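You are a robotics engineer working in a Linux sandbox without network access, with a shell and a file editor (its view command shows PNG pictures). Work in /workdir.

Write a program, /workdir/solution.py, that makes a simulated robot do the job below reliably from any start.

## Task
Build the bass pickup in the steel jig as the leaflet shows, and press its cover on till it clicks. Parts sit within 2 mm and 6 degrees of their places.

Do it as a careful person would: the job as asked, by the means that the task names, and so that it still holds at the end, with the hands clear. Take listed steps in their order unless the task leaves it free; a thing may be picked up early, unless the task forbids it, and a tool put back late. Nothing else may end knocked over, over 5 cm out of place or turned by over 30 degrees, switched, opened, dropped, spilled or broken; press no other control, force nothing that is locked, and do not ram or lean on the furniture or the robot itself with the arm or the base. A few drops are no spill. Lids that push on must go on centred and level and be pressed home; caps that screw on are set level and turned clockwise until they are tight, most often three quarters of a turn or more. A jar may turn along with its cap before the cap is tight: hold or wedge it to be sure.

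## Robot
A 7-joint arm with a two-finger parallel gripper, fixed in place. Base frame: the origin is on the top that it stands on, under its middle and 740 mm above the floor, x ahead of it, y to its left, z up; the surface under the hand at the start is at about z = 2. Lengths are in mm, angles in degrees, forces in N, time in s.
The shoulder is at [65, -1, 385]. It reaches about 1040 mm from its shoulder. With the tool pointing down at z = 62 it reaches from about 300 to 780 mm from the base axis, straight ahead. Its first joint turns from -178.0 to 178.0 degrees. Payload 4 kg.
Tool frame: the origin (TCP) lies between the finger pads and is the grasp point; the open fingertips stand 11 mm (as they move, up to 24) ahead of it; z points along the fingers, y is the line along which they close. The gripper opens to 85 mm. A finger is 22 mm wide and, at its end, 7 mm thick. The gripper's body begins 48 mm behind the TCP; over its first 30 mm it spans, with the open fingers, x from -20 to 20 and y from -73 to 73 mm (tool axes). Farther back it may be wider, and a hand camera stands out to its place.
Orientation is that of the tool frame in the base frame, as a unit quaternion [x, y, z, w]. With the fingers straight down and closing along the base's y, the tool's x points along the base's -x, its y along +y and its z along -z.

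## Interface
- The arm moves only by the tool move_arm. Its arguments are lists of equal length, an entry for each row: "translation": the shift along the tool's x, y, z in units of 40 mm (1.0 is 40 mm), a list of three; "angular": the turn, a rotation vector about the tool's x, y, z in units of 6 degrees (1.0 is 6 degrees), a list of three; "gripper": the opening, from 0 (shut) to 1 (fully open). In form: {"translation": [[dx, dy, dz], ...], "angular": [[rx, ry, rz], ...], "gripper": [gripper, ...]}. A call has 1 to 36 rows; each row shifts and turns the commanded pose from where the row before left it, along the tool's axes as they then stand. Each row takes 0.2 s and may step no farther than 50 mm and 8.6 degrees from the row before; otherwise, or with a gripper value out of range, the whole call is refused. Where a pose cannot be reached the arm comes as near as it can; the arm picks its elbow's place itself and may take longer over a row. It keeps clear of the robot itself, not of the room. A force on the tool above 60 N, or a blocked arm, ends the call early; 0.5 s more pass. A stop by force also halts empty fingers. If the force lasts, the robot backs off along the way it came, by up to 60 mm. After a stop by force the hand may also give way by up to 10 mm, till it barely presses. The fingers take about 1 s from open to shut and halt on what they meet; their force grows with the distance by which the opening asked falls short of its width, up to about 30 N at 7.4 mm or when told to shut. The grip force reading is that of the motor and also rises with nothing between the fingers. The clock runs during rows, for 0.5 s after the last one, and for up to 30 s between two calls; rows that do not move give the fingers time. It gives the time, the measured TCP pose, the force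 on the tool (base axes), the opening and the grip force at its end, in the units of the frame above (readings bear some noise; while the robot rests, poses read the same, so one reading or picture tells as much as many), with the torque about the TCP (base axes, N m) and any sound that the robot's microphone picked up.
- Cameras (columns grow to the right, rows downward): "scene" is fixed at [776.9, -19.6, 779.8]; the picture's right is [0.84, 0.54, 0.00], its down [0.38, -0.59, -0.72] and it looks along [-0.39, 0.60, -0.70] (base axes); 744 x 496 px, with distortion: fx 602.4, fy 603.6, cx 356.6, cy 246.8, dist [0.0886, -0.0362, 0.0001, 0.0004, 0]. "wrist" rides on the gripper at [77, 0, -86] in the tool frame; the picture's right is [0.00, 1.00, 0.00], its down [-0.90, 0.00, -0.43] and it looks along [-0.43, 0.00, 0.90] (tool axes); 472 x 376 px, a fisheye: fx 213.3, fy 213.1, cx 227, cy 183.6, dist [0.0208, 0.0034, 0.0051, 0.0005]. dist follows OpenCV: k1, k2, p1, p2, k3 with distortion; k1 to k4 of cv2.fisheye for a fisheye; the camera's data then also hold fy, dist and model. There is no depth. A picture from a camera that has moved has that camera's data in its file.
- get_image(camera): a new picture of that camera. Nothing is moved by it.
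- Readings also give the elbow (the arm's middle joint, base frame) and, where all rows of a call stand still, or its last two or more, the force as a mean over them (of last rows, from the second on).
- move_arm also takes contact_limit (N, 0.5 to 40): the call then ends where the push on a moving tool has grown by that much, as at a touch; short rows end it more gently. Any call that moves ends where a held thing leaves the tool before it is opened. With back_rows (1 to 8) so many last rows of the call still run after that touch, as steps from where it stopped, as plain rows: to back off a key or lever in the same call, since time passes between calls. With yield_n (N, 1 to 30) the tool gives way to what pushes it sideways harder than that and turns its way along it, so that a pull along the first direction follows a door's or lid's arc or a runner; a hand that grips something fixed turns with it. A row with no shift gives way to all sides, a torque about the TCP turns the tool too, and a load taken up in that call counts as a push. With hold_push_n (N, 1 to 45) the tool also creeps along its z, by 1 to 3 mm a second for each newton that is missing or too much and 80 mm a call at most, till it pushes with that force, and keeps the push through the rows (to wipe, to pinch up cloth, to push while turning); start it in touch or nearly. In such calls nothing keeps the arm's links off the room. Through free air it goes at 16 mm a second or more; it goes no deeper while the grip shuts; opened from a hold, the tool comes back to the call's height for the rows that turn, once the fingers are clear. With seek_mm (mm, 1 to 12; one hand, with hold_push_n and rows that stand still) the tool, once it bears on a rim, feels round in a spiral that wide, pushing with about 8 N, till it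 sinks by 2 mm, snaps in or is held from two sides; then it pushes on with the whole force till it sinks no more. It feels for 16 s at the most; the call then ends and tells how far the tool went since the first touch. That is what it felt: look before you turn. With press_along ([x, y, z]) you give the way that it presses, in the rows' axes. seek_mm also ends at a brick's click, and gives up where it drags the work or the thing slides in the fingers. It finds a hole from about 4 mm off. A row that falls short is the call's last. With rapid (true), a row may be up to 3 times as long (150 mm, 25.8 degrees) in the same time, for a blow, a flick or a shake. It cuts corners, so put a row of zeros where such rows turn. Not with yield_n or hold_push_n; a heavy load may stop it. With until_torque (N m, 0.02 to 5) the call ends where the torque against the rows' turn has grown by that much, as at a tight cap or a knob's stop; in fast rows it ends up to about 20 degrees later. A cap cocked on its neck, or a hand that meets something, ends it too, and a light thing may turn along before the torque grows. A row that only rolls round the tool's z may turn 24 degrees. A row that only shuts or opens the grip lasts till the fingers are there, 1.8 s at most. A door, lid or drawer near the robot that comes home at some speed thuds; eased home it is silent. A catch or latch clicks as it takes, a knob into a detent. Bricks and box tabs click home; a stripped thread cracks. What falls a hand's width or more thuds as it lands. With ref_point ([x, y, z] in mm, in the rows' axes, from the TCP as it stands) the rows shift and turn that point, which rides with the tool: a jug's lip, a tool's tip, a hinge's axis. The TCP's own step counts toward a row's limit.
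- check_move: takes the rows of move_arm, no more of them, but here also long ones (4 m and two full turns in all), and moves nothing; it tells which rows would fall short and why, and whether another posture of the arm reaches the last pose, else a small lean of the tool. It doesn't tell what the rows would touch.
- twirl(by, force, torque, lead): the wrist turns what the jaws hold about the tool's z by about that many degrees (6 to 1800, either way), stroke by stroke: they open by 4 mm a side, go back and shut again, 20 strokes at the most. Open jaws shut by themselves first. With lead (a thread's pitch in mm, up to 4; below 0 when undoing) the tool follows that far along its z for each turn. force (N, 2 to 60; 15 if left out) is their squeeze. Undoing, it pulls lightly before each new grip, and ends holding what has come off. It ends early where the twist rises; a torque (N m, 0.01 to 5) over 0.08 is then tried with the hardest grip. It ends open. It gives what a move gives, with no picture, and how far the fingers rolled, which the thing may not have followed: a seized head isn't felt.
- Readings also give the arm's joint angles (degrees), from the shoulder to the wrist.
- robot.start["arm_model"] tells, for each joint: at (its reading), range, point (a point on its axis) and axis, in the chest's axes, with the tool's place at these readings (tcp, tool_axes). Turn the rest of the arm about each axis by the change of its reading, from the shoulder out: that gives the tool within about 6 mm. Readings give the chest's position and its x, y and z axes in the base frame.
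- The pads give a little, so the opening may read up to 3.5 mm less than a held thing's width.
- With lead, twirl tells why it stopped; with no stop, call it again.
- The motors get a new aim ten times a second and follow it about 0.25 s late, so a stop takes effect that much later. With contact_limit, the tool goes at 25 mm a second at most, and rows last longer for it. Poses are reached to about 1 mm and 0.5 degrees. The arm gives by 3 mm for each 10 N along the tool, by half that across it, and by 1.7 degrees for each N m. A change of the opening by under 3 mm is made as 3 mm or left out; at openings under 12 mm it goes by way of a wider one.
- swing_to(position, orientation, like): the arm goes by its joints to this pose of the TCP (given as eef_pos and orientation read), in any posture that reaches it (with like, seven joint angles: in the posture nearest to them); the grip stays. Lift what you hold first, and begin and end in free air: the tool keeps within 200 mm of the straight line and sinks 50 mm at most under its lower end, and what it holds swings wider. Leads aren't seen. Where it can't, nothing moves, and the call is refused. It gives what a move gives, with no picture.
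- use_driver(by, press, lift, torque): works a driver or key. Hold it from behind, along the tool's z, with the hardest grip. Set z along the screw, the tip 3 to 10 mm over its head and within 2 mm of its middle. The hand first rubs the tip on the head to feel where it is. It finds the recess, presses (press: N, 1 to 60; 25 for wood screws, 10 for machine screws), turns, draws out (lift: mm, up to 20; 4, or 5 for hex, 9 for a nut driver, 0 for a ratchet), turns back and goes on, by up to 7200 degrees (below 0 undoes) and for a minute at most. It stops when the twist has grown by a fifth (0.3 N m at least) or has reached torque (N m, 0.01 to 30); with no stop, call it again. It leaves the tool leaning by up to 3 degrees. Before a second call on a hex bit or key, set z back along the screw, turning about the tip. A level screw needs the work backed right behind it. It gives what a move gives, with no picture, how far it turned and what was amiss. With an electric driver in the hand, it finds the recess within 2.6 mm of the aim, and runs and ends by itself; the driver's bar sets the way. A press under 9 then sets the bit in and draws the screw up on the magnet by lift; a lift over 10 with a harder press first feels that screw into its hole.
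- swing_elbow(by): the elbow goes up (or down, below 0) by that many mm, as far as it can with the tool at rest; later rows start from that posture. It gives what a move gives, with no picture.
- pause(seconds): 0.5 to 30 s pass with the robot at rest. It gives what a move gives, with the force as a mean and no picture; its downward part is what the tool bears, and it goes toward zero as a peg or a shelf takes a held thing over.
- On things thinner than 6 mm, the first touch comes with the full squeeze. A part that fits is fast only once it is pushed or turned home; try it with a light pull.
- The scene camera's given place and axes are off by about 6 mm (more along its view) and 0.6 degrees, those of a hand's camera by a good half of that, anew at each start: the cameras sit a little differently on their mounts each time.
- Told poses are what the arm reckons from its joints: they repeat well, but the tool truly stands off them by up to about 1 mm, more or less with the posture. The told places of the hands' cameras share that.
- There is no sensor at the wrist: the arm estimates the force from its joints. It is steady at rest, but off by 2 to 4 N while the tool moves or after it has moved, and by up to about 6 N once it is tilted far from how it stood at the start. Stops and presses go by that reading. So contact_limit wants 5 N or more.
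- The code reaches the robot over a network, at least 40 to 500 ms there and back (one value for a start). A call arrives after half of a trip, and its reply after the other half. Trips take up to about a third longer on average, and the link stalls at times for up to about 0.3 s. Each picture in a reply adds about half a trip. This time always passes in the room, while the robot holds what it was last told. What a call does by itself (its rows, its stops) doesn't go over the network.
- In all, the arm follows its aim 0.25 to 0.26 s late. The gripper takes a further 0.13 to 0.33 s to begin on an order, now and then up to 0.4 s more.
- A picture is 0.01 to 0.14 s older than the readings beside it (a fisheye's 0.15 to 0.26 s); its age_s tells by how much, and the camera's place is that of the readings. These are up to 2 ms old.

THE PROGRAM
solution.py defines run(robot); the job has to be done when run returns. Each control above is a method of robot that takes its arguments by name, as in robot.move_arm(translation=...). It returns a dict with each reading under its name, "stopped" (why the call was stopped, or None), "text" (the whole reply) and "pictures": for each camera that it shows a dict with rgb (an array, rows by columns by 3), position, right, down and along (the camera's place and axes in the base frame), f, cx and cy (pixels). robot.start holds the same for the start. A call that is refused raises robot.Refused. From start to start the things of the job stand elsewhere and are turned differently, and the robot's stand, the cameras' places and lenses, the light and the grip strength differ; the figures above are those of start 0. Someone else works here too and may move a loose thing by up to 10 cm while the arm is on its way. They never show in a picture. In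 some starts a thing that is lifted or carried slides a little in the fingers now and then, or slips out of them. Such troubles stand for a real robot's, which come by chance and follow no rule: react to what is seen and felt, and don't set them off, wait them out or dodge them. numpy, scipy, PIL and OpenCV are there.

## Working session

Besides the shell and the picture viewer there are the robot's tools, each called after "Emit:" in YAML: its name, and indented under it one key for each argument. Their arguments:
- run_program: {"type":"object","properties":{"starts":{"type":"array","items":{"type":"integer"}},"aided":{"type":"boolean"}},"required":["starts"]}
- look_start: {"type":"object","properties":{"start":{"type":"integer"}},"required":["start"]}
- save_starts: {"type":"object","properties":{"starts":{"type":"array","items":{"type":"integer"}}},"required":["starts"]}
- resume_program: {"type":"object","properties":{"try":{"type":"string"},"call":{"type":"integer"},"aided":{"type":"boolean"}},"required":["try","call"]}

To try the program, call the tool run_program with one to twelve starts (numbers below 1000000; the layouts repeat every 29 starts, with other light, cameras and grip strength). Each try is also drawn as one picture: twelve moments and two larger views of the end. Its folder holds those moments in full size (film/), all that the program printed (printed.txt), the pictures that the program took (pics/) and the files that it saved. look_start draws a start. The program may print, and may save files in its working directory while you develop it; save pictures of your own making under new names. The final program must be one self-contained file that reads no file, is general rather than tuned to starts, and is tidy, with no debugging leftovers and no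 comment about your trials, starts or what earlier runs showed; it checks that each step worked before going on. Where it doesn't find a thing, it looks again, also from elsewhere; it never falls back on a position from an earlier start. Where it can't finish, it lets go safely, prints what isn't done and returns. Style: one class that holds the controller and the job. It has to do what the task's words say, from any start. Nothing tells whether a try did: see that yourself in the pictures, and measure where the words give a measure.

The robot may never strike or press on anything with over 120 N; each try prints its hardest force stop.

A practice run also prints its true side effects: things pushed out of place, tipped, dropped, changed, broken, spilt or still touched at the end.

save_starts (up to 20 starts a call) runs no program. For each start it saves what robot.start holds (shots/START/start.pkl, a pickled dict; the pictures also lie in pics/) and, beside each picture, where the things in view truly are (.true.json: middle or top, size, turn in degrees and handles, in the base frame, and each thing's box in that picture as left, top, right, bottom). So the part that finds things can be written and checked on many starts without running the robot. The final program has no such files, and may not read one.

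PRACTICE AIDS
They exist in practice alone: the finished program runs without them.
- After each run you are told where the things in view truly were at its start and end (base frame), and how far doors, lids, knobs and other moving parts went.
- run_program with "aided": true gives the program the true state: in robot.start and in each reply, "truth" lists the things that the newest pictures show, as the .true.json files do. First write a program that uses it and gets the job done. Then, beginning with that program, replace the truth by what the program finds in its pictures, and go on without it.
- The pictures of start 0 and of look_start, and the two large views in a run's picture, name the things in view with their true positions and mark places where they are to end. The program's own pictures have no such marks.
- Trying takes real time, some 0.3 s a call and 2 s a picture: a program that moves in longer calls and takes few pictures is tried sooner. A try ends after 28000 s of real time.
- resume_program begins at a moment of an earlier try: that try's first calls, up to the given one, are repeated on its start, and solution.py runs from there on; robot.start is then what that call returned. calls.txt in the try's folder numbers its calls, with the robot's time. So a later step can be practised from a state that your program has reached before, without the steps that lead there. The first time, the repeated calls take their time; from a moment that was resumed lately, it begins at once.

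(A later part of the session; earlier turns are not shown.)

View /workdir/tmp/l1.png

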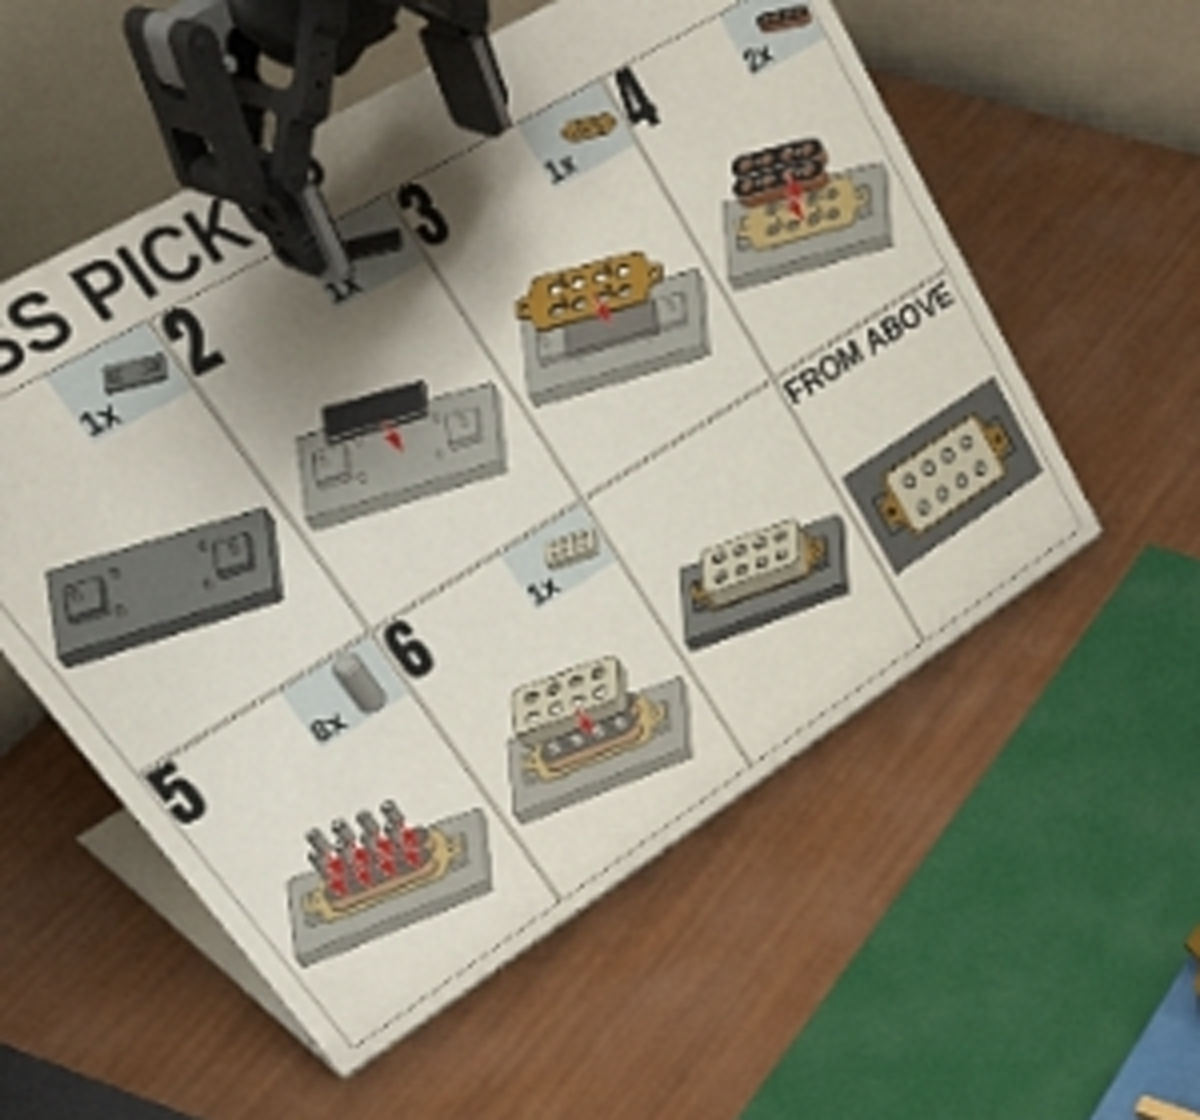

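View /workdir/tmp/sheet1.png

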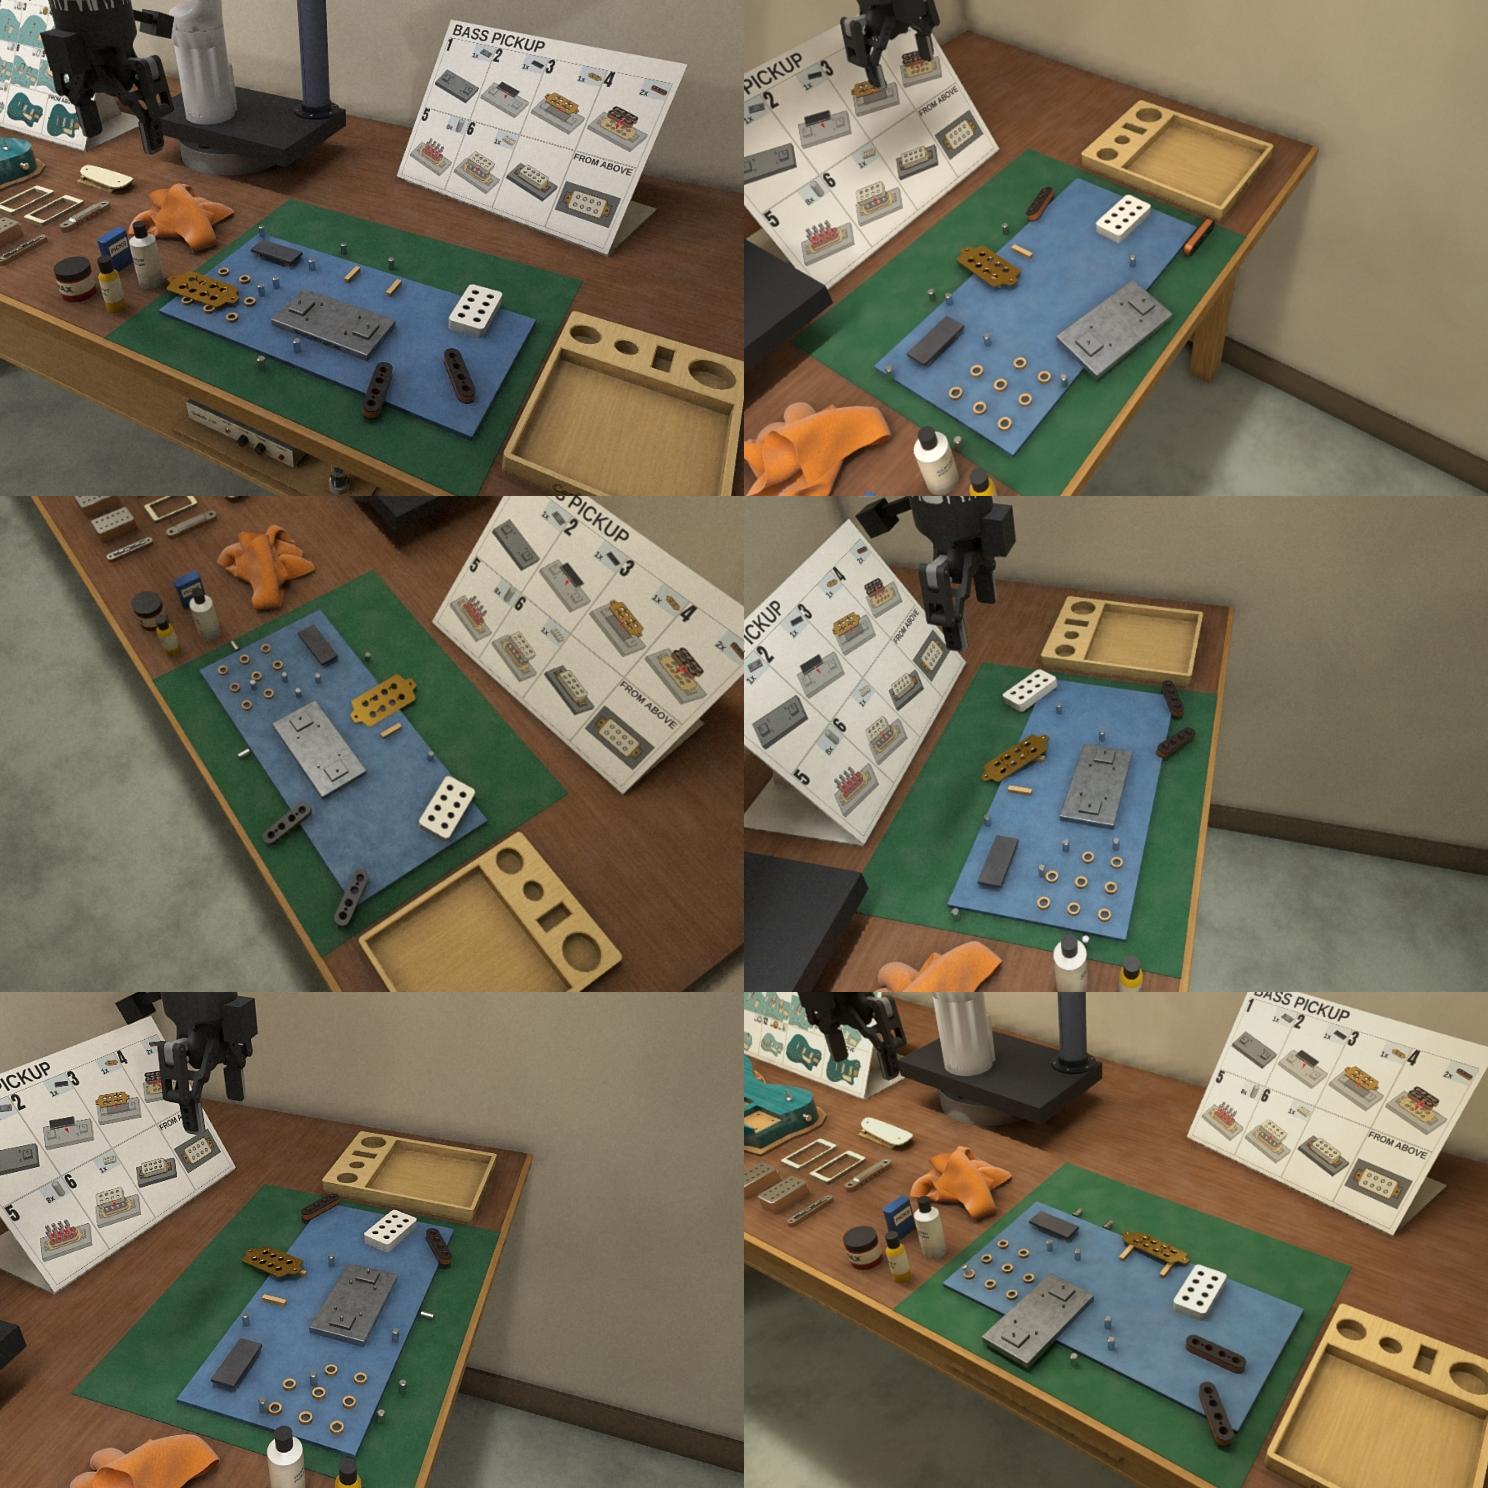

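```bash
cd /workdir; cat > solution.py <<'EOF'
import numpy as np, time, pickle, os, sys
from scipy.spatial.transform import Rotation as Rot
def down(yaw):
    return Rot.from_euler('z',yaw,degrees=True)*Rot.from_quat([0,1,0,0])
class C:
    def __init__(s,robot):
        s.r=robot; s.last=robot.start; s.g=1.0; s.shots=[]
        s.p=np.array(s.last['eef_pos']); s.R=Rot.from_quat(s.last['orientation'])
    def go(s,p,R,g=None):
        p=np.array(p,float)
        if g is not None: s.g=g
        rv=(s.R.inv()*R).as_rotvec(degrees=True)
        n=int(max(1,np.ceil(np.linalg.norm(p-s.p)/35),np.ceil(np.linalg.norm(rv)/8)))
        T=[];A=[];Rc=s.R
        for i in range(n):
            T.append((Rc.inv().apply((p-s.p)/n)/40).tolist());A.append((rv/n/6).tolist())
            Rc=Rc*Rot.from_rotvec(rv/n,degrees=True)
        t=time.time()
        s.last=s.r.move_arm(translation=T,angular=A,gripper=[s.g]*n)
        s.p=p;s.R=R
        print('go',p.round(1),'err',(np.array(s.last['eef_pos'])-p).round(2),(R.inv()*Rot.from_quat(s.last['orientation'])).as_rotvec(degrees=True).round(2),s.last['stopped'],list(s.last['pictures']),round(time.time()-t,2),s.last['clock'],s.last['wrist_force'])
    def shot(s,tag):
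        t=time.time()
        r=s.r.get_image(camera='wrist')
        s.shots.append((tag,r,s.last))
        print('shot',tag,round(time.time()-t,2),r.get('eef_pos'),r.get('clock'))
        return r
def run(robot):
    print(os.getcwd(),sys.version,[a for a in dir(robot) if a[0]!='_'])
    c=C(robot)
    tr=robot.start['truth']; print(tr)
    things={t['name']:t for t in (tr if isinstance(tr,list) else tr['things'])}
    c.go([300,480,250],down(0)); print(c.last['text']); r=c.shot('over'); print(r['text'],r.keys())
    for name in ['pickup jig','base plate','bar magnet','wound coil','bass pickup cover']:
        ce=np.array(things[name]['centre'])
        for yaw in (0,80):
            R=down(yaw)
            p=ce*[1,1,0]+[0,0,75]+R.apply([-35,0,0])
            c.go(p,R); c.shot(name)
    pickle.dump(c.shots,open('shots.pkl','wb'))
EOF
```

```text
(no output)
```

Emit:
run_program:
  starts: [0]
  aided: true

```text
start 0: the program ran to its end; ended at 40 s after 22 calls; force stops 0; side effects: none; picture: runs/004_start0/film.png
truly, at the start (base frame, mm): pickup jig middle [365.0, 486.0, 23.0], turned 146.0 degrees; bar magnet middle [245.0, 315.0, 21.0], turned 90.0 degrees; base plate middle [233.0, 480.0, 24.0], turned 90.0 degrees; wound coil middle [436.0, 701.0, 16.0], turned 17.0 degrees; wound coil middle [323.0, 625.0, 17.0], turned 89.0 degrees; pole piece middle [305.0, 340.0, 20.0], turned 25.0 degrees; pole piece middle [182.0, 336.0, 12.0], turned 28.0 degrees; pole piece middle [334.0, 381.0, 20.0], turned -100.0 degrees; pole piece middle [455.0, 323.0, 12.0], turned -50.0 degrees; pole piece middle [232.0, 389.0, 20.0], turned 140.0 degrees; pole piece middle [206.0, 226.0, 7.0], turned -178.0 degrees; pole piece middle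 [176.0, 522.0, 12.0], turned 165.0 degrees; pole piece middle [454.0, 251.0, 12.0], turned 80.0 degrees; bass pickup cover middle [175.0, 644.0, 15.0], turned -57.0 degrees; blue job board middle [315.0, 480.0, 10.0], turned 90.0 degrees; leaflet middle [-132.0, 584.0, 133.0], turned 109.0 degrees
truly, at the end (base frame, mm): pickup jig middle [365.0, 486.0, 23.0], turned 146.0 degrees; bar magnet middle [245.0, 315.0, 21.0], turned 90.0 degrees; base plate middle [233.0, 480.0, 24.0], turned 90.0 degrees; wound coil middle [436.0, 701.0, 16.0], turned 17.0 degrees; wound coil middle [323.0, 625.0, 17.0], turned 89.0 degrees; pole piece middle [305.0, 340.0, 20.0], turned 25.0 degrees; pole piece middle [182.0, 336.0, 12.0], turned 28.0 degrees; pole piece middle [334.0, 381.0, 20.0], turned -100.0 degrees; pole piece middle [455.0, 323.0, 12.0], turned -50.0 degrees; pole piece middle [232.0, 389.0, 20.0], turned 140.0 degrees; pole piece middle [206.0, 226.0, 7.0], turned -178.0 degrees; pole piece middle [176.0, 522.0, 12.0], turned 165.0 degrees; pole piece middle [454.0, 251.0, 12.0], turned 80.0 degrees; bass pickup cover middle [175.0, 644.0, 15.0], turned -57.0 degrees; maple caddy middle [315.0, 858.0, 13.0], turned 90.0 degrees; blue job board middle [315.0, 480.0, 10.0], turned 90.0 degrees
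tilt': 0, 'foot_top_z': [2.0, 22.0]}, {'name': 'pole piece', 'centre': [454.0, 251.0, 12.0], 'size': [10.0, 10.0, 20.0], 'yaw': 80.0, 'tilt': 0, 'foot_top_z': [2.0, 22.0]}, {'name': 'bass pickup cover', 'centre': [175.0, 644.0, 15.0], 'size': [90.0, 48.0, 16.0], 'yaw': -57.0, 'tilt': 7, 'foot_top_z': [2.0, 29.0]}, {'name': 'blue job board', 'centre': [315.0, 480.0, 10.0], 'size': [470.0, 235.0, 16.0], 'yaw': 90.0, 'tilt': 0, 'foot_top_z': [2.0, 18.0]}, {'name': 'leaflet', 'centre': [-132.0, 584.0, 133.0], 'size': [420.0, 193.0, 265.0], 'yaw': 109.0, 'tilt': 0, 'foot_top_z': [0.0, 265.0]}]
go [300. 480. 250.] err [-0.2  0.2 -0.3] [0.   0.11 0.11] None [] 1.79 2.1 [-0.6, -0.8, 1.1]
clock: 2.1
eef_pos: [299.8, 480.2, 249.7]
orientation: [0.001, 1.0, 0.0, -0.001]
wrist_force: [-0.6, -0.8, 1.1]
moment: [0.12, -0.3, 0.2]
grip_width: 85.2
grasp_force: 0.1
joint angles: [61.2, 38.9, -3.7, 80.5, 2.6, 60.8, 114.6]
elbow: [192.1, 228.0, 713.0]
joints allow a turn about the tool's z of: [340.0, -100.0]
chest position: [0.2, -0.1, 385.0]
chest axes: [[1.0, 0.0, 0.0], [0.0, 1.0, 0.0], [0.0, 0.0, 1.0]]
shot over 1.5 None None
taken dict_keys(['stopped', 'text', 'taken', 'truth', 'pictures'])
go [400. 486.  75.] err [0.1 0.7 0.9] [0.   0.   0.11] None [] 2.14 4.6 [1.0, -1.8, -1.1]
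shot pickup jig 1.55 None None
go [371.1 520.5  75. ] err [0.32 0.43 0.  ] [ 0.    0.   -0.18] None [] 2.93 8.2 [1.6, -0.7, -1.2]
shot pickup jig 1.64 None None
go [268. 480.  75.] err [0.3 0.1 0.4] [ 0.   -0.23  0.  ] None [] 2.77 11.7 [-0.5, -1.2, -0.5]
shot base plate 1.19 None None
go [239.1 514.5  75. ] err [-0.28  0.23 -0.1 ] [-0.07  0.09 -0.18] None [] 2.62 15.2 [1.9, -1.5, -0.5]
shot base plate 1.61 None None
go [280. 315.  75.] err [-0.6 -0.2  0.5] [0.11 0.   0.  ] None [] 3.32 19.1 [-0.1, -0.7, -1.5]
shot bar magnet 1.15 None None
go [251.1 349.5  75. ] err [-0.48  0.33  0.7 ] [0.   0.   0.14] None [] 2.21 22.5 [0.8, -1.0, -0.8]
shot bar magnet 1.73 None None
go [358. 625.  75.] err [0.1 0.4 1. ] [ 0.11 -0.11 -0.23] None [] 3.15 26.8 [-0.7, -1.0, -2.1]
shot wound coil 1.16 None None
go [329.1 659.5  75. ] err [ 0.12 -0.17  0.  ] [-0.16  0.01 -0.02] None [] 4.17 32.7 [1.0, -2.1, -1.3]
shot wound coil 1.53 None None
go [210. 644.  75.] err [ 0.5 -0.1 -0.1] [ 0.11 -0.34  0.11] None [] 2.17 36.2 [1.0, -0.7, -0.2]
shot bass pickup cover 1.11 None None
go [181.1 678.5  75. ] err [-0.38 -0.27  0.3 ] [ 0.25  0.06 -0.18] None [] 2.25 39.7 [0.2, -2.4, -0.3]
shot bass pickup cover 1.66 None None
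```

```bash
cd /workdir; ls runs/004_start0 runs/004_start0/*/; head -c 700 runs/004_start0/printed.txt; cat runs/004_start0/calls.txt | head; python3 -c "
import cv2,numpy as np,glob
fs=sorted(glob.glob('runs/004_start0/pics/*wrist.png'))
print(fs)
ims=[cv2.resize(cv2.imread(f)[20:300,66:406],None,fx=2,fy=2,interpolation=cv2.INTER_CUBIC) for f in fs[-10:]]
cv2.imwrite('tmp/a.png',np.vstack([np.hstack(ims[i:i+2]) for i in (0,2)]))
cv2.imwrite('tmp/b.png',np.vstack([np.hstack(ims[i:i+2]) for i in (4,6,8)]))
"
```

```text
runs/004_start0:
calls.txt
film
film.png
pics
printed.txt
shots.pkl
solution.py

runs/004_start0/film/:
00_0s.png
01_8s.png
02_8s.png
03_15s.png
04_15s.png
05_23s.png
06_23s.png
07_33s.png
08_33s.png
09_40s.png
10_40s.png
11_40s.png

runs/004_start0/pics/:
000_scene.json
000_scene.png
000_wrist.json
000_wrist.png
002_wrist.json
002_wrist.png
004_wrist.json
004_wrist.png
007_wrist.json
007_wrist.png
009_wrist.json
009_wrist.png
012_wrist.json
012_wrist.png
014_wrist.json
014_wrist.png
017_wrist.json
017_wrist.png
019_wrist.json
019_wrist.png
022_wrist.json
022_wrist.png
024_wrist.json
024_wrist.png
027_wrist.json
027_wrist.png
/workdir/runs/004_start0 3.13.15 (main, Aug  5 2026, 12:25:43) [GCC 15.3.0] ['Refused', 'start']
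[{'name': 'pickup jig', 'centre': [365.0, 486.0, 23.0], 'size': [150.0, 80.0, 26.0], 'yaw': 146.0, 'tilt': 0, 'foot_top_z': [10.0, 36.0]}, {'name': 'bar magnet', 'centre': [245.0, 315.0, 21.0], 'size': [76.0, 32.0, 6.0], 'yaw': 90.0, 'tilt': 0, 'foot_top_z': [18.0, 24.0]}, {'name': 'base plate', 'centre': [233.0, 480.0, 24.0], 'size': [122.0, 52.0, 12.0], 'yaw': 90.0, 'tilt': 0, 'foot_top_z': [18.0, 30.0]}, {'name': 'wound coil', 'centre': [436.0, 701.0, 16.0], 'size': [83.0, 21.0, 13.0], 'yaw': 17.0, 'tilt': 11, 'foot_top_z': [1.0, 30.0]}, {'name': 'wound coil', 'centre': [323.0, 625.0, 17.0], '1 2.1 s move_arm
2 2.4 s get_image
3 4.6 s move_arm
4 4.9 s get_image
5 8.2 s move_arm
6 8.6 s get_image
7 11.7 s move_arm
8 12.0 s get_image
9 15.2 s move_arm
10 15.5 s get_image
['runs/004_start0/pics/000_wrist.png', 'runs/004_start0/pics/002_wrist.png', 'runs/004_start0/pics/004_wrist.png', 'runs/004_start0/pics/007_wrist.png', 'runs/004_start0/pics/009_wrist.png', 'runs/004_start0/pics/012_wrist.png', 'runs/004_start0/pics/014_wrist.png', 'runs/004_start0/pics/017_wrist.png', 'runs/004_start0/pics/019_wrist.png', 'runs/004_start0/pics/022_wrist.png', 'runs/004_start0/pics/024_wrist.png', 'runs/004_start0/pics/027_wrist.png']
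```

View /workdir/tmp/a.png

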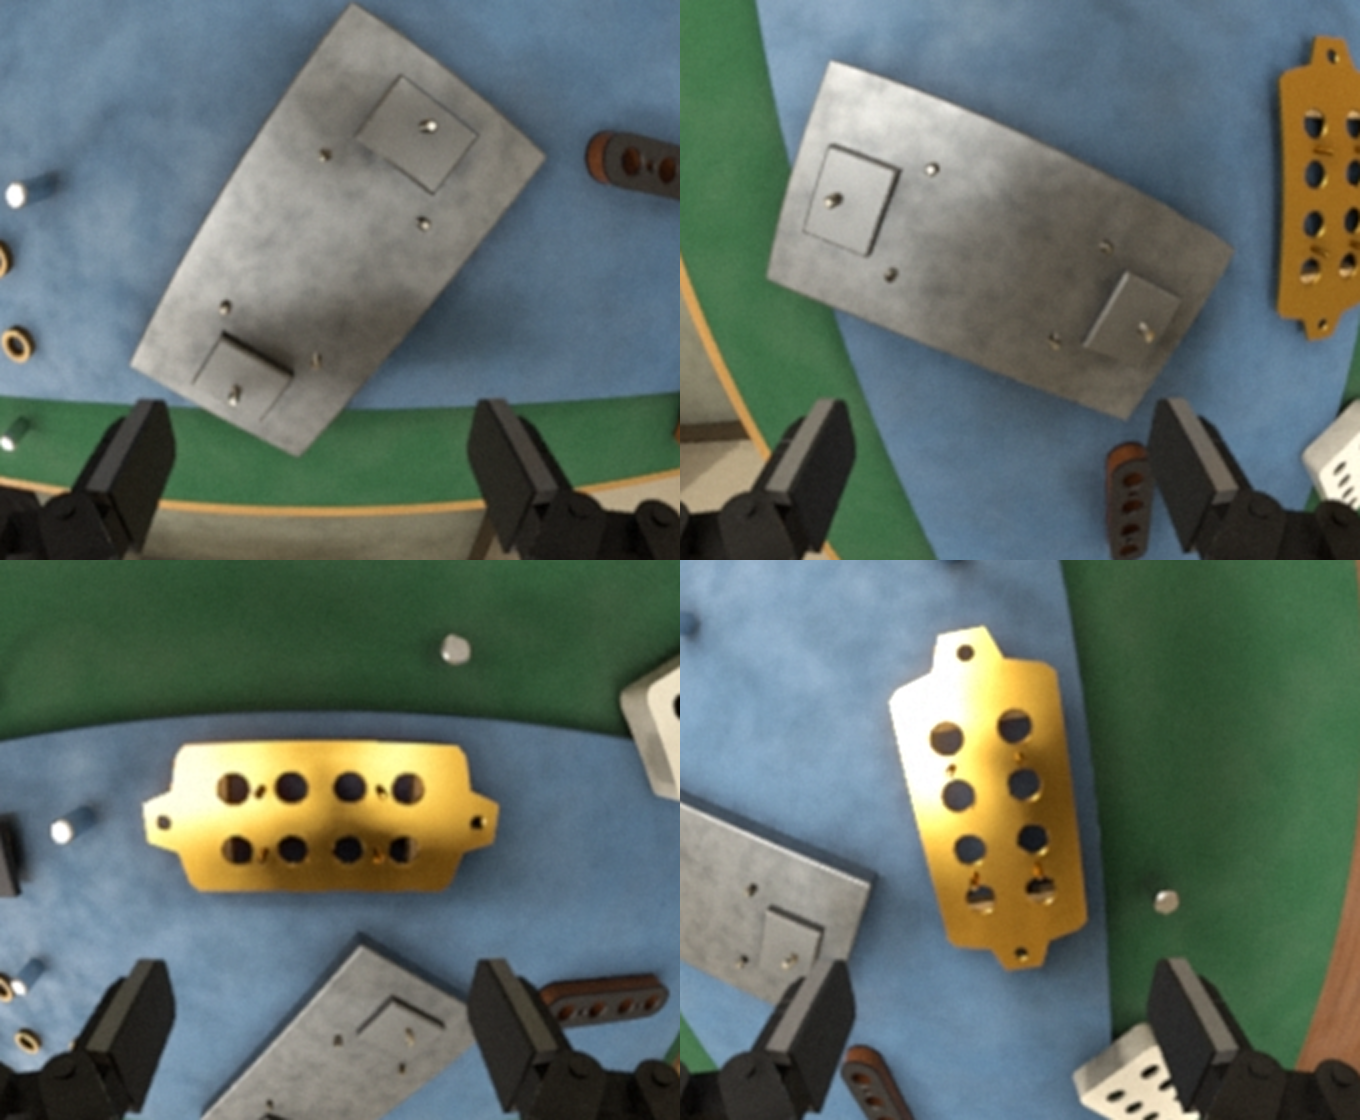

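View /workdir/tmp/b.png

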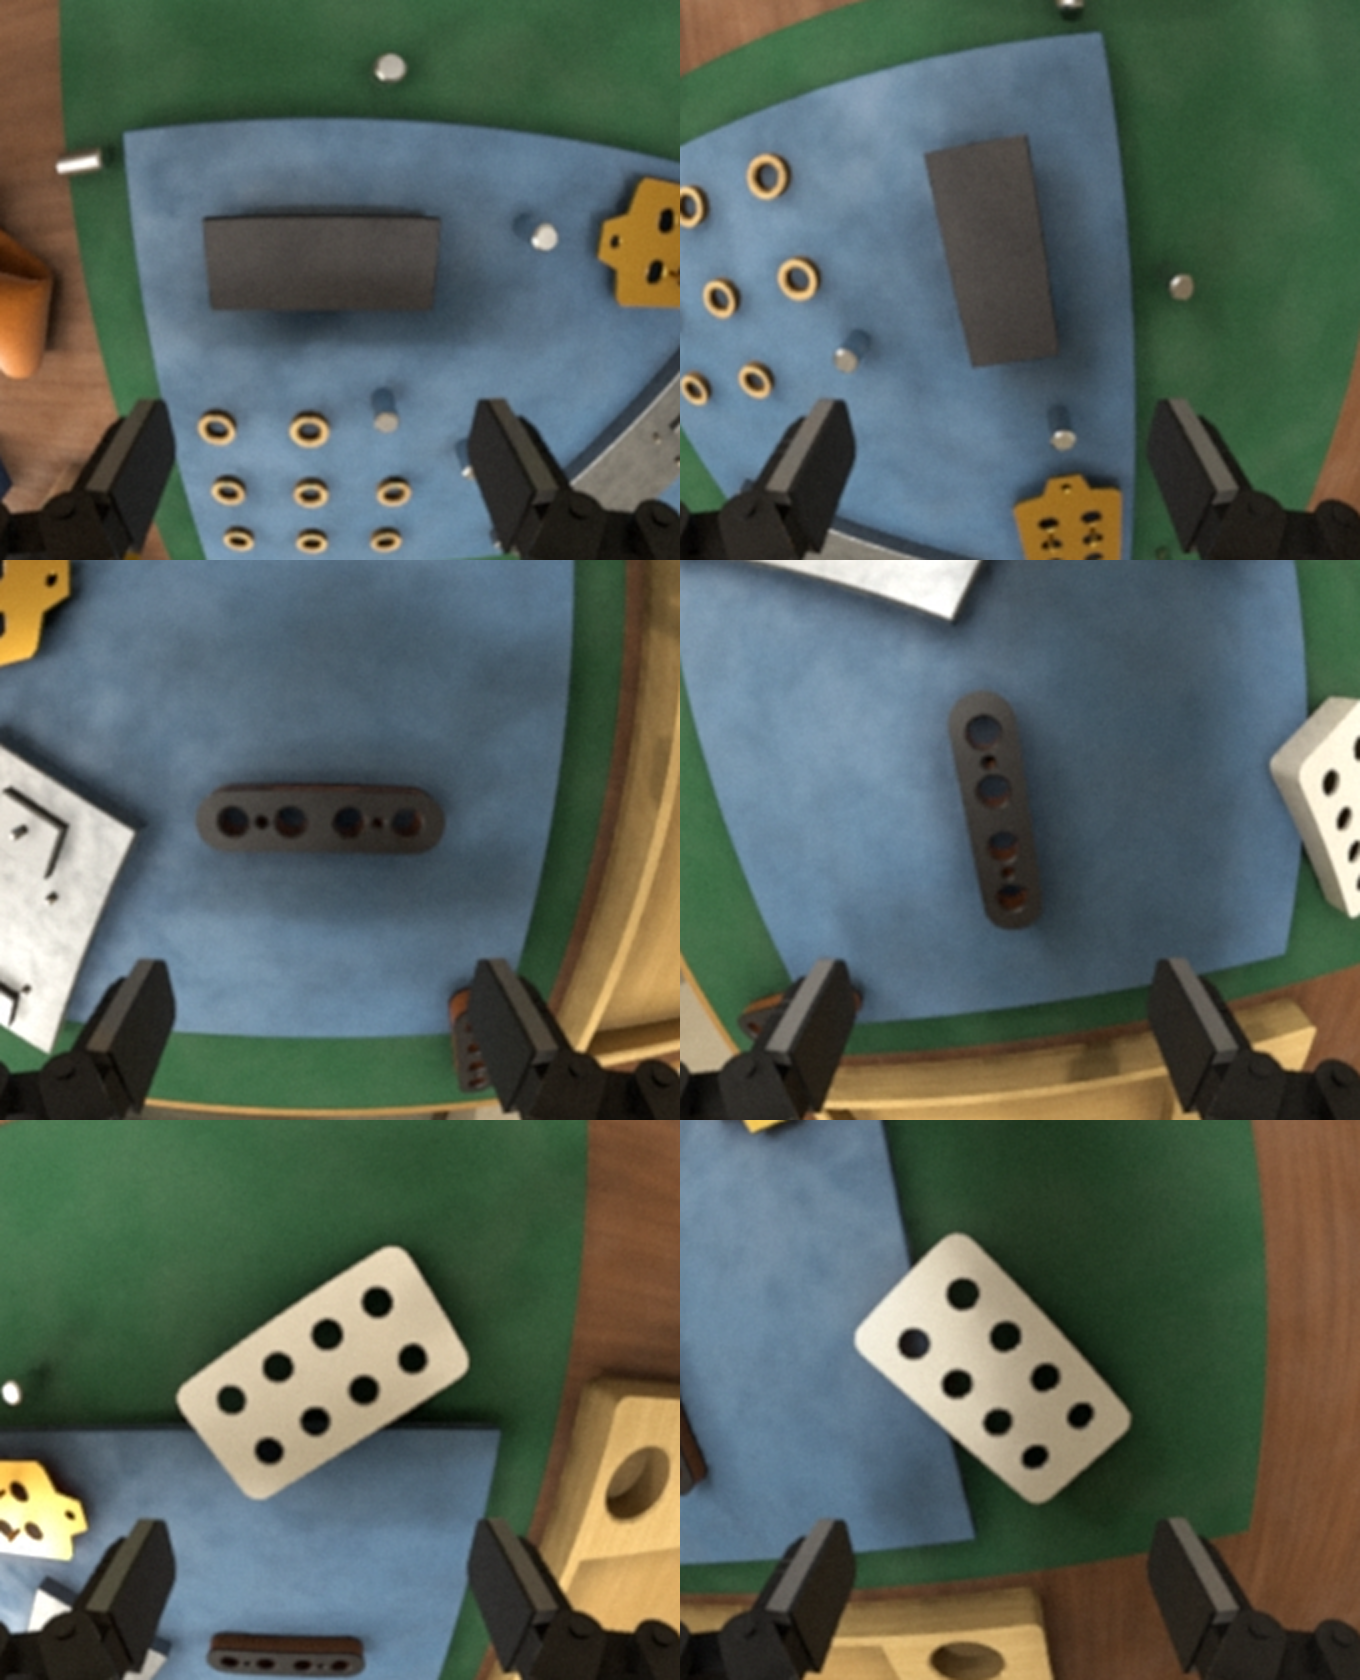

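```bash
cd /workdir; mkdir -p dev; cat > dev/ex.py <<'EOF'
import numpy as np, time, pickle, os, sys
from scipy.spatial.transform import Rotation as Rot
def down(yaw,lean=0):
    return Rot.from_euler('z',yaw,degrees=True)*Rot.from_quat([0,1,0,0])*Rot.from_euler('y',-lean,degrees=True)
CAM=np.array([77,0,-86.])
class C:
    def __init__(s,robot):
        s.r=robot; s.last=robot.start; s.g=1.0; s.shots=[]
        s.p=np.array(s.last['eef_pos']); s.R=Rot.from_quat(s.last['orientation'])
    def go(s,p,R=None,g=None,step=35,hold=0,quiet=False,**kw):
        p=np.array(p,float)
        if R is None: R=s.R
        if g is not None: s.g=g
        rv=(s.R.inv()*R).as_rotvec(degrees=True)
        n=int(max(1,np.ceil(np.linalg.norm(p-s.p)/step),np.ceil(np.linalg.norm(rv)/8)))
        T=[];A=[];Rc=s.R
        for i in range(n):
            T.append((Rc.inv().apply((p-s.p)/n)/40).tolist());A.append((rv/n/6).tolist())
            Rc=Rc*Rot.from_rotvec(rv/n,degrees=True)
        T+=[[0,0,0]]*hold;A+=[[0,0,0]]*hold
        s.last=s.r.move_arm(translation=T,angular=A,gripper=[s.g]*len(T),**kw)
        s.p=p;s.R=R
        if not quiet: print('go',p.round(1),'err',(np.array(s.last['eef_pos'])-p).round(2),(R.inv()*Rot.from_quat(s.last['orientation'])).as_rotvec(degrees=True).round(2),s.last['stopped'],s.last['clock'],s.last['wrist_force'],s.last['grip_width'])
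    def shot(s,tag,cam='wrist'):
        r=s.r.get_image(camera=cam)
        s.shots.append((tag,r['pictures'][cam],s.last,r.get('truth')))
        return r
    def save(s): pickle.dump(s.shots,open('shots.pkl','wb'))
EOF
cat > solution.py <<'EOF'
import sys; sys.path.insert(0,'/workdir/dev')
from ex import *
def run(robot):
    c=C(robot)
    things={t['name']:t for t in robot.start['truth']}
    c.go([330,430,200],down(0))
    for name in ['pickup jig','base plate','bar magnet','wound coil','bass pickup cover']:
        ce=np.array(things[name]['centre'])
        for yaw in (-100,-10,80,150):
            for lean,back in ((0,30),(25,30)):
                R=down(yaw,lean)
                cam=R.apply(CAM)
                fw=down(yaw).apply([-1,0,0])
                p=ce*[1,1,0]-fw*back-cam*[1,1,0]+[0,0,58]
                if np.hypot(p[0]-60,p[1])>720: continue
                c.go(p,R,hold=1); c.shot(name)
        c.go(c.p+[0,0,20],down(40))
    c.save()
EOF
```

```text
(no output)
```

Emit:
run_program:
  starts: [0]
  aided: true

```text
start 0: the program ran to its end; ended at 141 s after 80 calls; force stops 0; side effects: none; picture: runs/005_start0/film.png
truly, at the start (base frame, mm): pickup jig middle [365.0, 486.0, 23.0], turned 146.0 degrees; bar magnet middle [245.0, 315.0, 21.0], turned 90.0 degrees; base plate middle [233.0, 480.0, 24.0], turned 90.0 degrees; wound coil middle [436.0, 701.0, 16.0], turned 17.0 degrees; wound coil middle [323.0, 625.0, 17.0], turned 89.0 degrees; pole piece middle [305.0, 340.0, 20.0], turned 25.0 degrees; pole piece middle [182.0, 336.0, 12.0], turned 28.0 degrees; pole piece middle [334.0, 381.0, 20.0], turned -100.0 degrees; pole piece middle [455.0, 323.0, 12.0], turned -50.0 degrees; pole piece middle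 [232.0, 389.0, 20.0], turned 140.0 degrees; pole piece middle [206.0, 226.0, 7.0], turned -178.0 degrees; pole piece middle [176.0, 522.0, 12.0], turned 165.0 degrees; pole piece middle [454.0, 251.0, 12.0], turned 80.0 degrees; bass pickup cover middle [175.0, 644.0, 15.0], turned -57.0 degrees; blue job board middle [315.0, 480.0, 10.0], turned 90.0 degrees; leaflet middle [-132.0, 584.0, 133.0], turned 109.0 degrees
truly, at the end (base frame, mm): pickup jig middle [365.0, 486.0, 23.0], turned 146.0 degrees; bar magnet middle [245.0, 315.0, 21.0], turned 90.0 degrees; base plate middle [243.0, 499.0, 24.0], turned 114.0 degrees; wound coil middle [436.0, 701.0, 16.0], turned 17.0 degrees; wound coil middle [323.0, 625.0, 17.0], turned 89.0 degrees; pole piece middle [305.0, 340.0, 20.0], turned 25.0 degrees; pole piece middle [182.0, 336.0, 12.0], turned 28.0 degrees; pole piece middle [334.0, 381.0, 20.0], turned -100.0 degrees; pole piece middle [455.0, 323.0, 12.0], turned -50.0 degrees; pole piece middle [232.0, 389.0, 20.0], turned 140.0 degrees; pole piece middle [206.0, 226.0, 7.0], turned -178.0 degrees; pole piece middle [176.0, 522.0, 12.0], turned 165.0 degrees; pole piece middle [454.0, 251.0, 12.0], turned 80.0 degrees; bass pickup cover middle [175.0, 644.0, 15.0], turned -57.0 degrees; maple caddy middle [315.0, 858.0, 13.0], turned 90.0 degrees; blue job board middle [315.0, 480.0, 10.0], turned 90.0 degrees
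] err [-110.94  178.49  -27.2 ] [10.16 14.39 46.51] None 64.8 [1.1, -0.2, -0.9] 85.2
go [231.8 240.   58. ] err [-130.08  191.87  -31.4 ] [28.58 14.63 37.9 ] None 67.0 [-0.6, -0.4, -0.8] 85.2
go [291.3 306.8  58. ] err [-100.59  126.56  -31.8 ] [-14.28  10.39  46.4 ] None 70.9 [-1.4, -1.5, -1.8] 85.2
go [320.  301.8  58. ] err [-112.87  111.22  -34.3 ] [ 5.39 10.28 48.29] None 73.2 [-0.4, 1.1, 8.1] 86.1
go [253.2 361.3  58. ] err [-48.86 135.31 -12.5 ] [-10.42 -14.46  46.47] None 77.1 [0.9, -2.2, -1.1] 85.2
go [258.2 390.   58. ] err [-29.92 120.53  -8.1 ] [ 10.24 -14.62  46.21] None 79.3 [0.8, -0.9, -0.9] 85.2
go [204.3 338.5  58. ] err [-50.1 176.5  -5.9] [ 10.32 -14.52  46.57] None 82.8 [0.5, -0.9, -0.7] 85.2
go [179.1 353.1  58. ] err [-31.27 188.53   2.1 ] [ 28.79 -14.42  37.98] None 85.1 [0.3, -2.3, -1.9] 85.2
go [179.1 353.1  78. ] err [-31.27 182.83   1.2 ] [-16.8   -4.35  46.5 ] None 89.2 [-0.1, -1.6, -1.1] 85.2
go [314.8 578.7  58. ] err [90.26 16.79 16.2 ] [10.32 14.37 46.25] None 93.8 [-1.3, -0.8, -0.5] 85.2
go [309.8 550.   58. ] err [71.02 30.27 12.1 ] [29.21 14.22 37.79] None 96.1 [0.2, -0.2, 1.0] 85.2
go [369.3 616.8  58. ] err [100.51 -34.34  11.4 ] [-14.4  10.4  46.4] None 100.0 [-1.6, -1.6, -1.3] 85.2
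go [398.  611.8  58. ] err [ 88.03 -52.28   5.1 ] [ 6.38 10.3  48.35] None 102.3 [0.5, 0.3, -0.7] 85.2
go [282.3 648.5  58. ] err [158.3   2.4  34. ] [ 12.68 -15.25  65.87] None 107.4 [0.1, 0.0, -1.4] 85.2
go [257.1 663.1  58. ] err [185.93  14.43  42.6 ] [ 39.18 -15.18  54.33] None 109.7 [0.0, -1.8, -1.6] 85.2
go [257.1 663.1  78. ] err [184.33   8.33  41.7 ] [-18.46  -6.59  65.86] None 113.9 [0.5, -1.5, 0.4] 85.2
go [166.8 597.7  58. ] err [180.06 134.69  53.4 ] [10.22 17.   65.88] None 118.5 [-0.4, -1.0, -0.5] 85.2
go [161.8 569.   58. ] err [163.62 156.27  50.3 ] [34.11 23.15 57.6 ] None 121.0 [0.3, -1.5, -0.8] 85.2
go [221.3 635.8  58. ] err [187.21  58.96  56.2 ] [-23.21   6.57  66.32] None 124.9 [1.6, 0.3, -1.0] 85.2
go [250.  630.8  58. ] err [165.13  38.92  49.2 ] [ 5.39  8.74 70.38] None 127.5 [0.0, -0.3, 1.0] 85.2
go [183.2 690.3  58. ] err [257.64  56.51  86.6 ] [ -8.41 -24.77  65.98] None 131.4 [0.0, -1.8, 0.2] 85.2
go [134.3 667.5  58. ] err [268.7 109.9  92.1] [ 19.64 -18.08  72.82] None 134.6 [1.0, -0.4, -1.4] 85.2
go [109.1 682.1  58. ] err [300.53 121.03 104.4 ] [ 48.49 -17.81  57.74] None 136.9 [0.2, -1.1, -2.2] 85.2
go [109.1 682.1  78. ] err [297.13 112.63 101.7 ] [-23.6  -14.35  69.2 ] None 141.2 [0.8, 0.1, -1.2] 85.2
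```

```bash
cd /workdir; head -24 runs/005_start0/printed.txt | cut -c1-170; python3 -c "
import pickle
S=pickle.load(open('runs/005_start0/shots.pkl','rb'))
for i,(t,p,l,tr) in enumerate(S[:18]):
    print(i,t,l['joint angles'],[ (x['centre'],x['yaw']) for x in tr if x['name']=='base plate'], [x for x in l['text'].split('\n') if not x.split(':')[0] in ('clock','eef_pos','orientation','wrist_force','moment','grip_width','grasp_force','joint angles','elbow','chest position','chest axes')])
print(S[0][2].keys())
"
```

```text
go [330. 430. 200.] err [-0.4  0.   0.2] [ 0.   -0.11  0.11] None 3.0 [0.2, -1.1, 1.3] 85.2
go [356.8 439.7  58. ] err [-0.24 -0.11  1.  ] [-0.09 -0.07 -0.02] None 7.4 [0.0, -2.2, -1.7] 85.2
go [351.8 411.   58. ] err [ 0.02 -0.13  0.7 ] [-0.21 -0.07  0.1 ] None 9.7 [0.8, -0.3, 0.2] 85.2
go [411.3 477.8  58. ] err [-0.19 -0.64  0.4 ] [ 0.1  -0.12 -0.13] None 13.6 [0.2, -1.8, -0.9] 85.2
go [440.  472.8  58. ] err [-0.37  0.02  0.5 ] [ 0.25 -0.19  0.06] None 15.9 [1.4, -0.6, -0.9] 85.2
go [373.2 532.3  58. ] err [ 0.74 -0.09  0.6 ] [-0.15  0.18  0.14] None 19.9 [1.0, -2.3, -0.3] 85.2
go [378.2 561.   58. ] err [-0.32  0.13  1.5 ] [0.08 0.32 0.12] None 22.1 [0.0, -2.4, -1.0] 85.2
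go [324.3 509.5  58. ] err [37.2 34.4  0.3] [  9.9  -14.65  46.26] None 24.6 [-0.8, 0.1, -2.2] 85.2
go [299.1 524.1  58. ] err [55.03 46.93  9.  ] [ 28.92 -14.7   37.82] None 26.9 [-1.1, -1.3, -0.8] 85.2
go [299.1 524.1  78. ] err [54.53 41.13  8.  ] [-17.31  -4.66  46.7 ] None 31.0 [-0.1, -2.4, -1.9] 85.2
go [224.8 433.7  58. ] err [ 12.76 129.49   7.6 ] [10.26 14.63 46.36] None 35.6 [0.6, 0.1, -0.7] 85.2
go [219.8 405.   58. ] err [ -6.38 142.67   3.2 ] [28.76 14.78 37.86] None 37.9 [0.5, -0.9, -1.8] 85.2
go [279.3 471.8  58. ] err [23.41 78.26  3.1 ] [-14.52  10.41  46.29] None 41.8 [0.0, -0.1, -1.4] 85.2
go [308.  466.8  58. ] err [10.53 60.12 -3.7 ] [ 6.24 10.07 48.37] None 44.1 [0.3, -0.7, -0.1] 85.2
go [241.2 526.3  58. ] err [75.34 86.61 22.3 ] [-10.1  -14.65  46.61] None 48.0 [0.4, -3.8, -1.3] 85.2
go [246.2 555.   58. ] err [94.38 72.73 27.2 ] [ 10.33 -14.5   46.58] None 50.3 [1.1, -2.7, -1.1] 85.2
go [192.3 503.5  58. ] err [ 74.2 127.9  29.3] [ 10.14 -14.71  46.41] None 53.8 [-0.8, -0.9, -1.2] 85.2
go [167.1 518.1  58. ] err [ 93.23 140.43  37.1 ] [ 29.1  -14.51  37.79] None 56.0 [-1.4, -0.9, -1.5] 85.2
go [167.1 518.1  78. ] err [ 92.73 134.43  37.3 ] [-17.19  -4.62  46.36] None 60.1 [0.9, -0.9, -1.4] 85.2
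go [236.8 268.7  58. ] err [-110.94  178.49  -27.2 ] [10.16 14.39 46.51] None 64.8 [1.1, -0.2, -0.9] 85.2
go [231.8 240.   58. ] err [-130.08  191.87  -31.4 ] [28.58 14.63 37.9 ] None 67.0 [-0.6, -0.4, -0.8] 85.2
go [291.3 306.8  58. ] err [-100.59  126.56  -31.8 ] [-14.28  10.39  46.4 ] None 70.9 [-1.4, -1.5, -1.8] 85.2
go [320.  301.8  58. ] err [-112.87  111.22  -34.3 ] [ 5.39 10.28 48.29] None 73.2 [-0.4, 1.1, 8.1] 86.1
go [253.2 361.3  58. ] err [-48.86 135.31 -12.5 ] [-10.42 -14.46  46.47] None 77.1 [0.9, -2.2, -1.1] 85.2
0 pickup jig [67.6, 56.5, 19.7, 89.3, -26.4, 38.9, 44.8] [([233.0, 480.0, 24.0], 90.0)] ["joints allow a turn about the tool's z of: [250.0, -200.0]"]
1 pickup jig [72.4, 69.6, 28.5, 64.6, -17.2, 73.9, 32.4] [([233.0, 480.0, 24.0], 90.0)] ["joints allow a turn about the tool's z of: [230.0, -180.0]"]
2 pickup jig [53.8, 61.1, 0.4, 73.5, -0.3, 45.5, 116.7] [([233.0, 480.0, 24.0], 90.0)] ["joints allow a turn about the tool's z of: [330.0, -90.0]"]
3 pickup jig [75.2, 62.2, 21.7, 82.8, 10.4, 30.9, 95.5] [([233.0, 480.0, 24.0], 90.0)] ["joints allow a turn about the tool's z of: [320.0, -110.0]"]
4 pickup jig [43.1, 70.3, -38.1, 65.0, 43.0, 58.3, 175.7] [([233.0, 480.0, 24.0], 90.0)] ["joints allow a turn about the tool's z of: [360.0, 0.0]"]
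5 pickup jig [35.6, 64.9, -35.4, 88.7, 66.7, 19.9, 151.9] [([233.0, 480.0, 24.0], 90.0)] ["joints allow a turn about the tool's z of: [360.0, -30.0]"]
6 pickup jig [23.6, 84.7, -74.2, 83.5, 87.2, 58.2, 176.1] [([233.0, 480.0, 24.0], 90.0)] ['out of reach, approached as far as the arm can: row 4 (row 4: joint 7 at its end (1 is at the shoulder); short by 6.0 mm and 6.0 degrees)', "joints allow a turn about the tool's z of: [360.0, 0.0]"]
7 pickup jig [11.2, 93.7, -76.1, 94.5, 104.2, 34.9, 171.5] [([233.0, 480.0, 24.0], 90.0)] ["joints allow a turn about the tool's z of: [360.0, -100.0]"]
8 base plate [33.2, 102.5, -99.7, 92.9, 111.4, 85.4, -90.2] [([233.0, 480.0, 24.0], 90.0)] ["joints allow a turn about the tool's z of: [100.0, -270.0]"]
9 base plate [36.5, 104.2, -106.4, 71.2, 89.4, 91.9, -69.6] [([233.0, 480.0, 24.0], 90.0)] ["joints allow a turn about the tool's z of: [100.0, -240.0]"]
10 base plate [26.8, 101.1, -97.5, 89.5, 108.0, 81.3, 8.3] [([233.0, 480.0, 24.0], 90.0)] ["joints allow a turn about the tool's z of: [200.0, -170.0]"]
11 base plate [40.7, 94.6, -89.7, 75.1, 104.5, 97.7, 5.7] [([233.0, 480.0, 24.0], 90.0)] ["joints allow a turn about the tool's z of: [190.0, -170.0]"]
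12 base plate [33.6, 94.1, -92.7, 74.8, 99.9, 75.1, 104.2] [([233.0, 480.0, 24.0], 90.0)] ["joints allow a turn about the tool's z of: [310.0, -70.0]"]
13 base plate [33.4, 93.6, -82.9, 92.1, 130.3, 73.0, 76.1] [([233.0, 480.0, 24.0], 90.0)] ["joints allow a turn about the tool's z of: [290.0, -210.0]"]
14 base plate [38.5, 86.9, -82.2, 75.5, 91.8, 67.2, 168.0] [([233.0, 480.0, 24.0], 90.0)] ["joints allow a turn about the tool's z of: [340.0, 0.0]"]
15 base plate [26.6, 95.7, -84.2, 91.3, 114.5, 45.6, 157.1] [([233.0, 480.0, 24.0], 90.0)] ["joints allow a turn about the tool's z of: [350.0, -110.0]"]
16 bar magnet [33.6, 106.8, -91.1, 120.6, 119.0, 90.9, -118.5] [([233.0, 480.0, 24.0], 90.0)] ["joints allow a turn about the tool's z of: [70.0, -360.0]"]
17 bar magnet [29.2, 107.7, -94.5, 104.5, 92.5, 82.5, -95.6] [([233.0, 480.0, 24.0], 90.0)] ["joints allow a turn about the tool's z of: [80.0, -270.0]"]
dict_keys(['stopped', 'text', 'clock', 'eef_pos', 'orientation', 'wrist_force', 'moment', 'grip_width', 'grasp_force', 'joint angles', 'elbow', "joints allow a turn about the tool's z of", 'chest position', 'chest axes', 'truth', 'pictures'])
```

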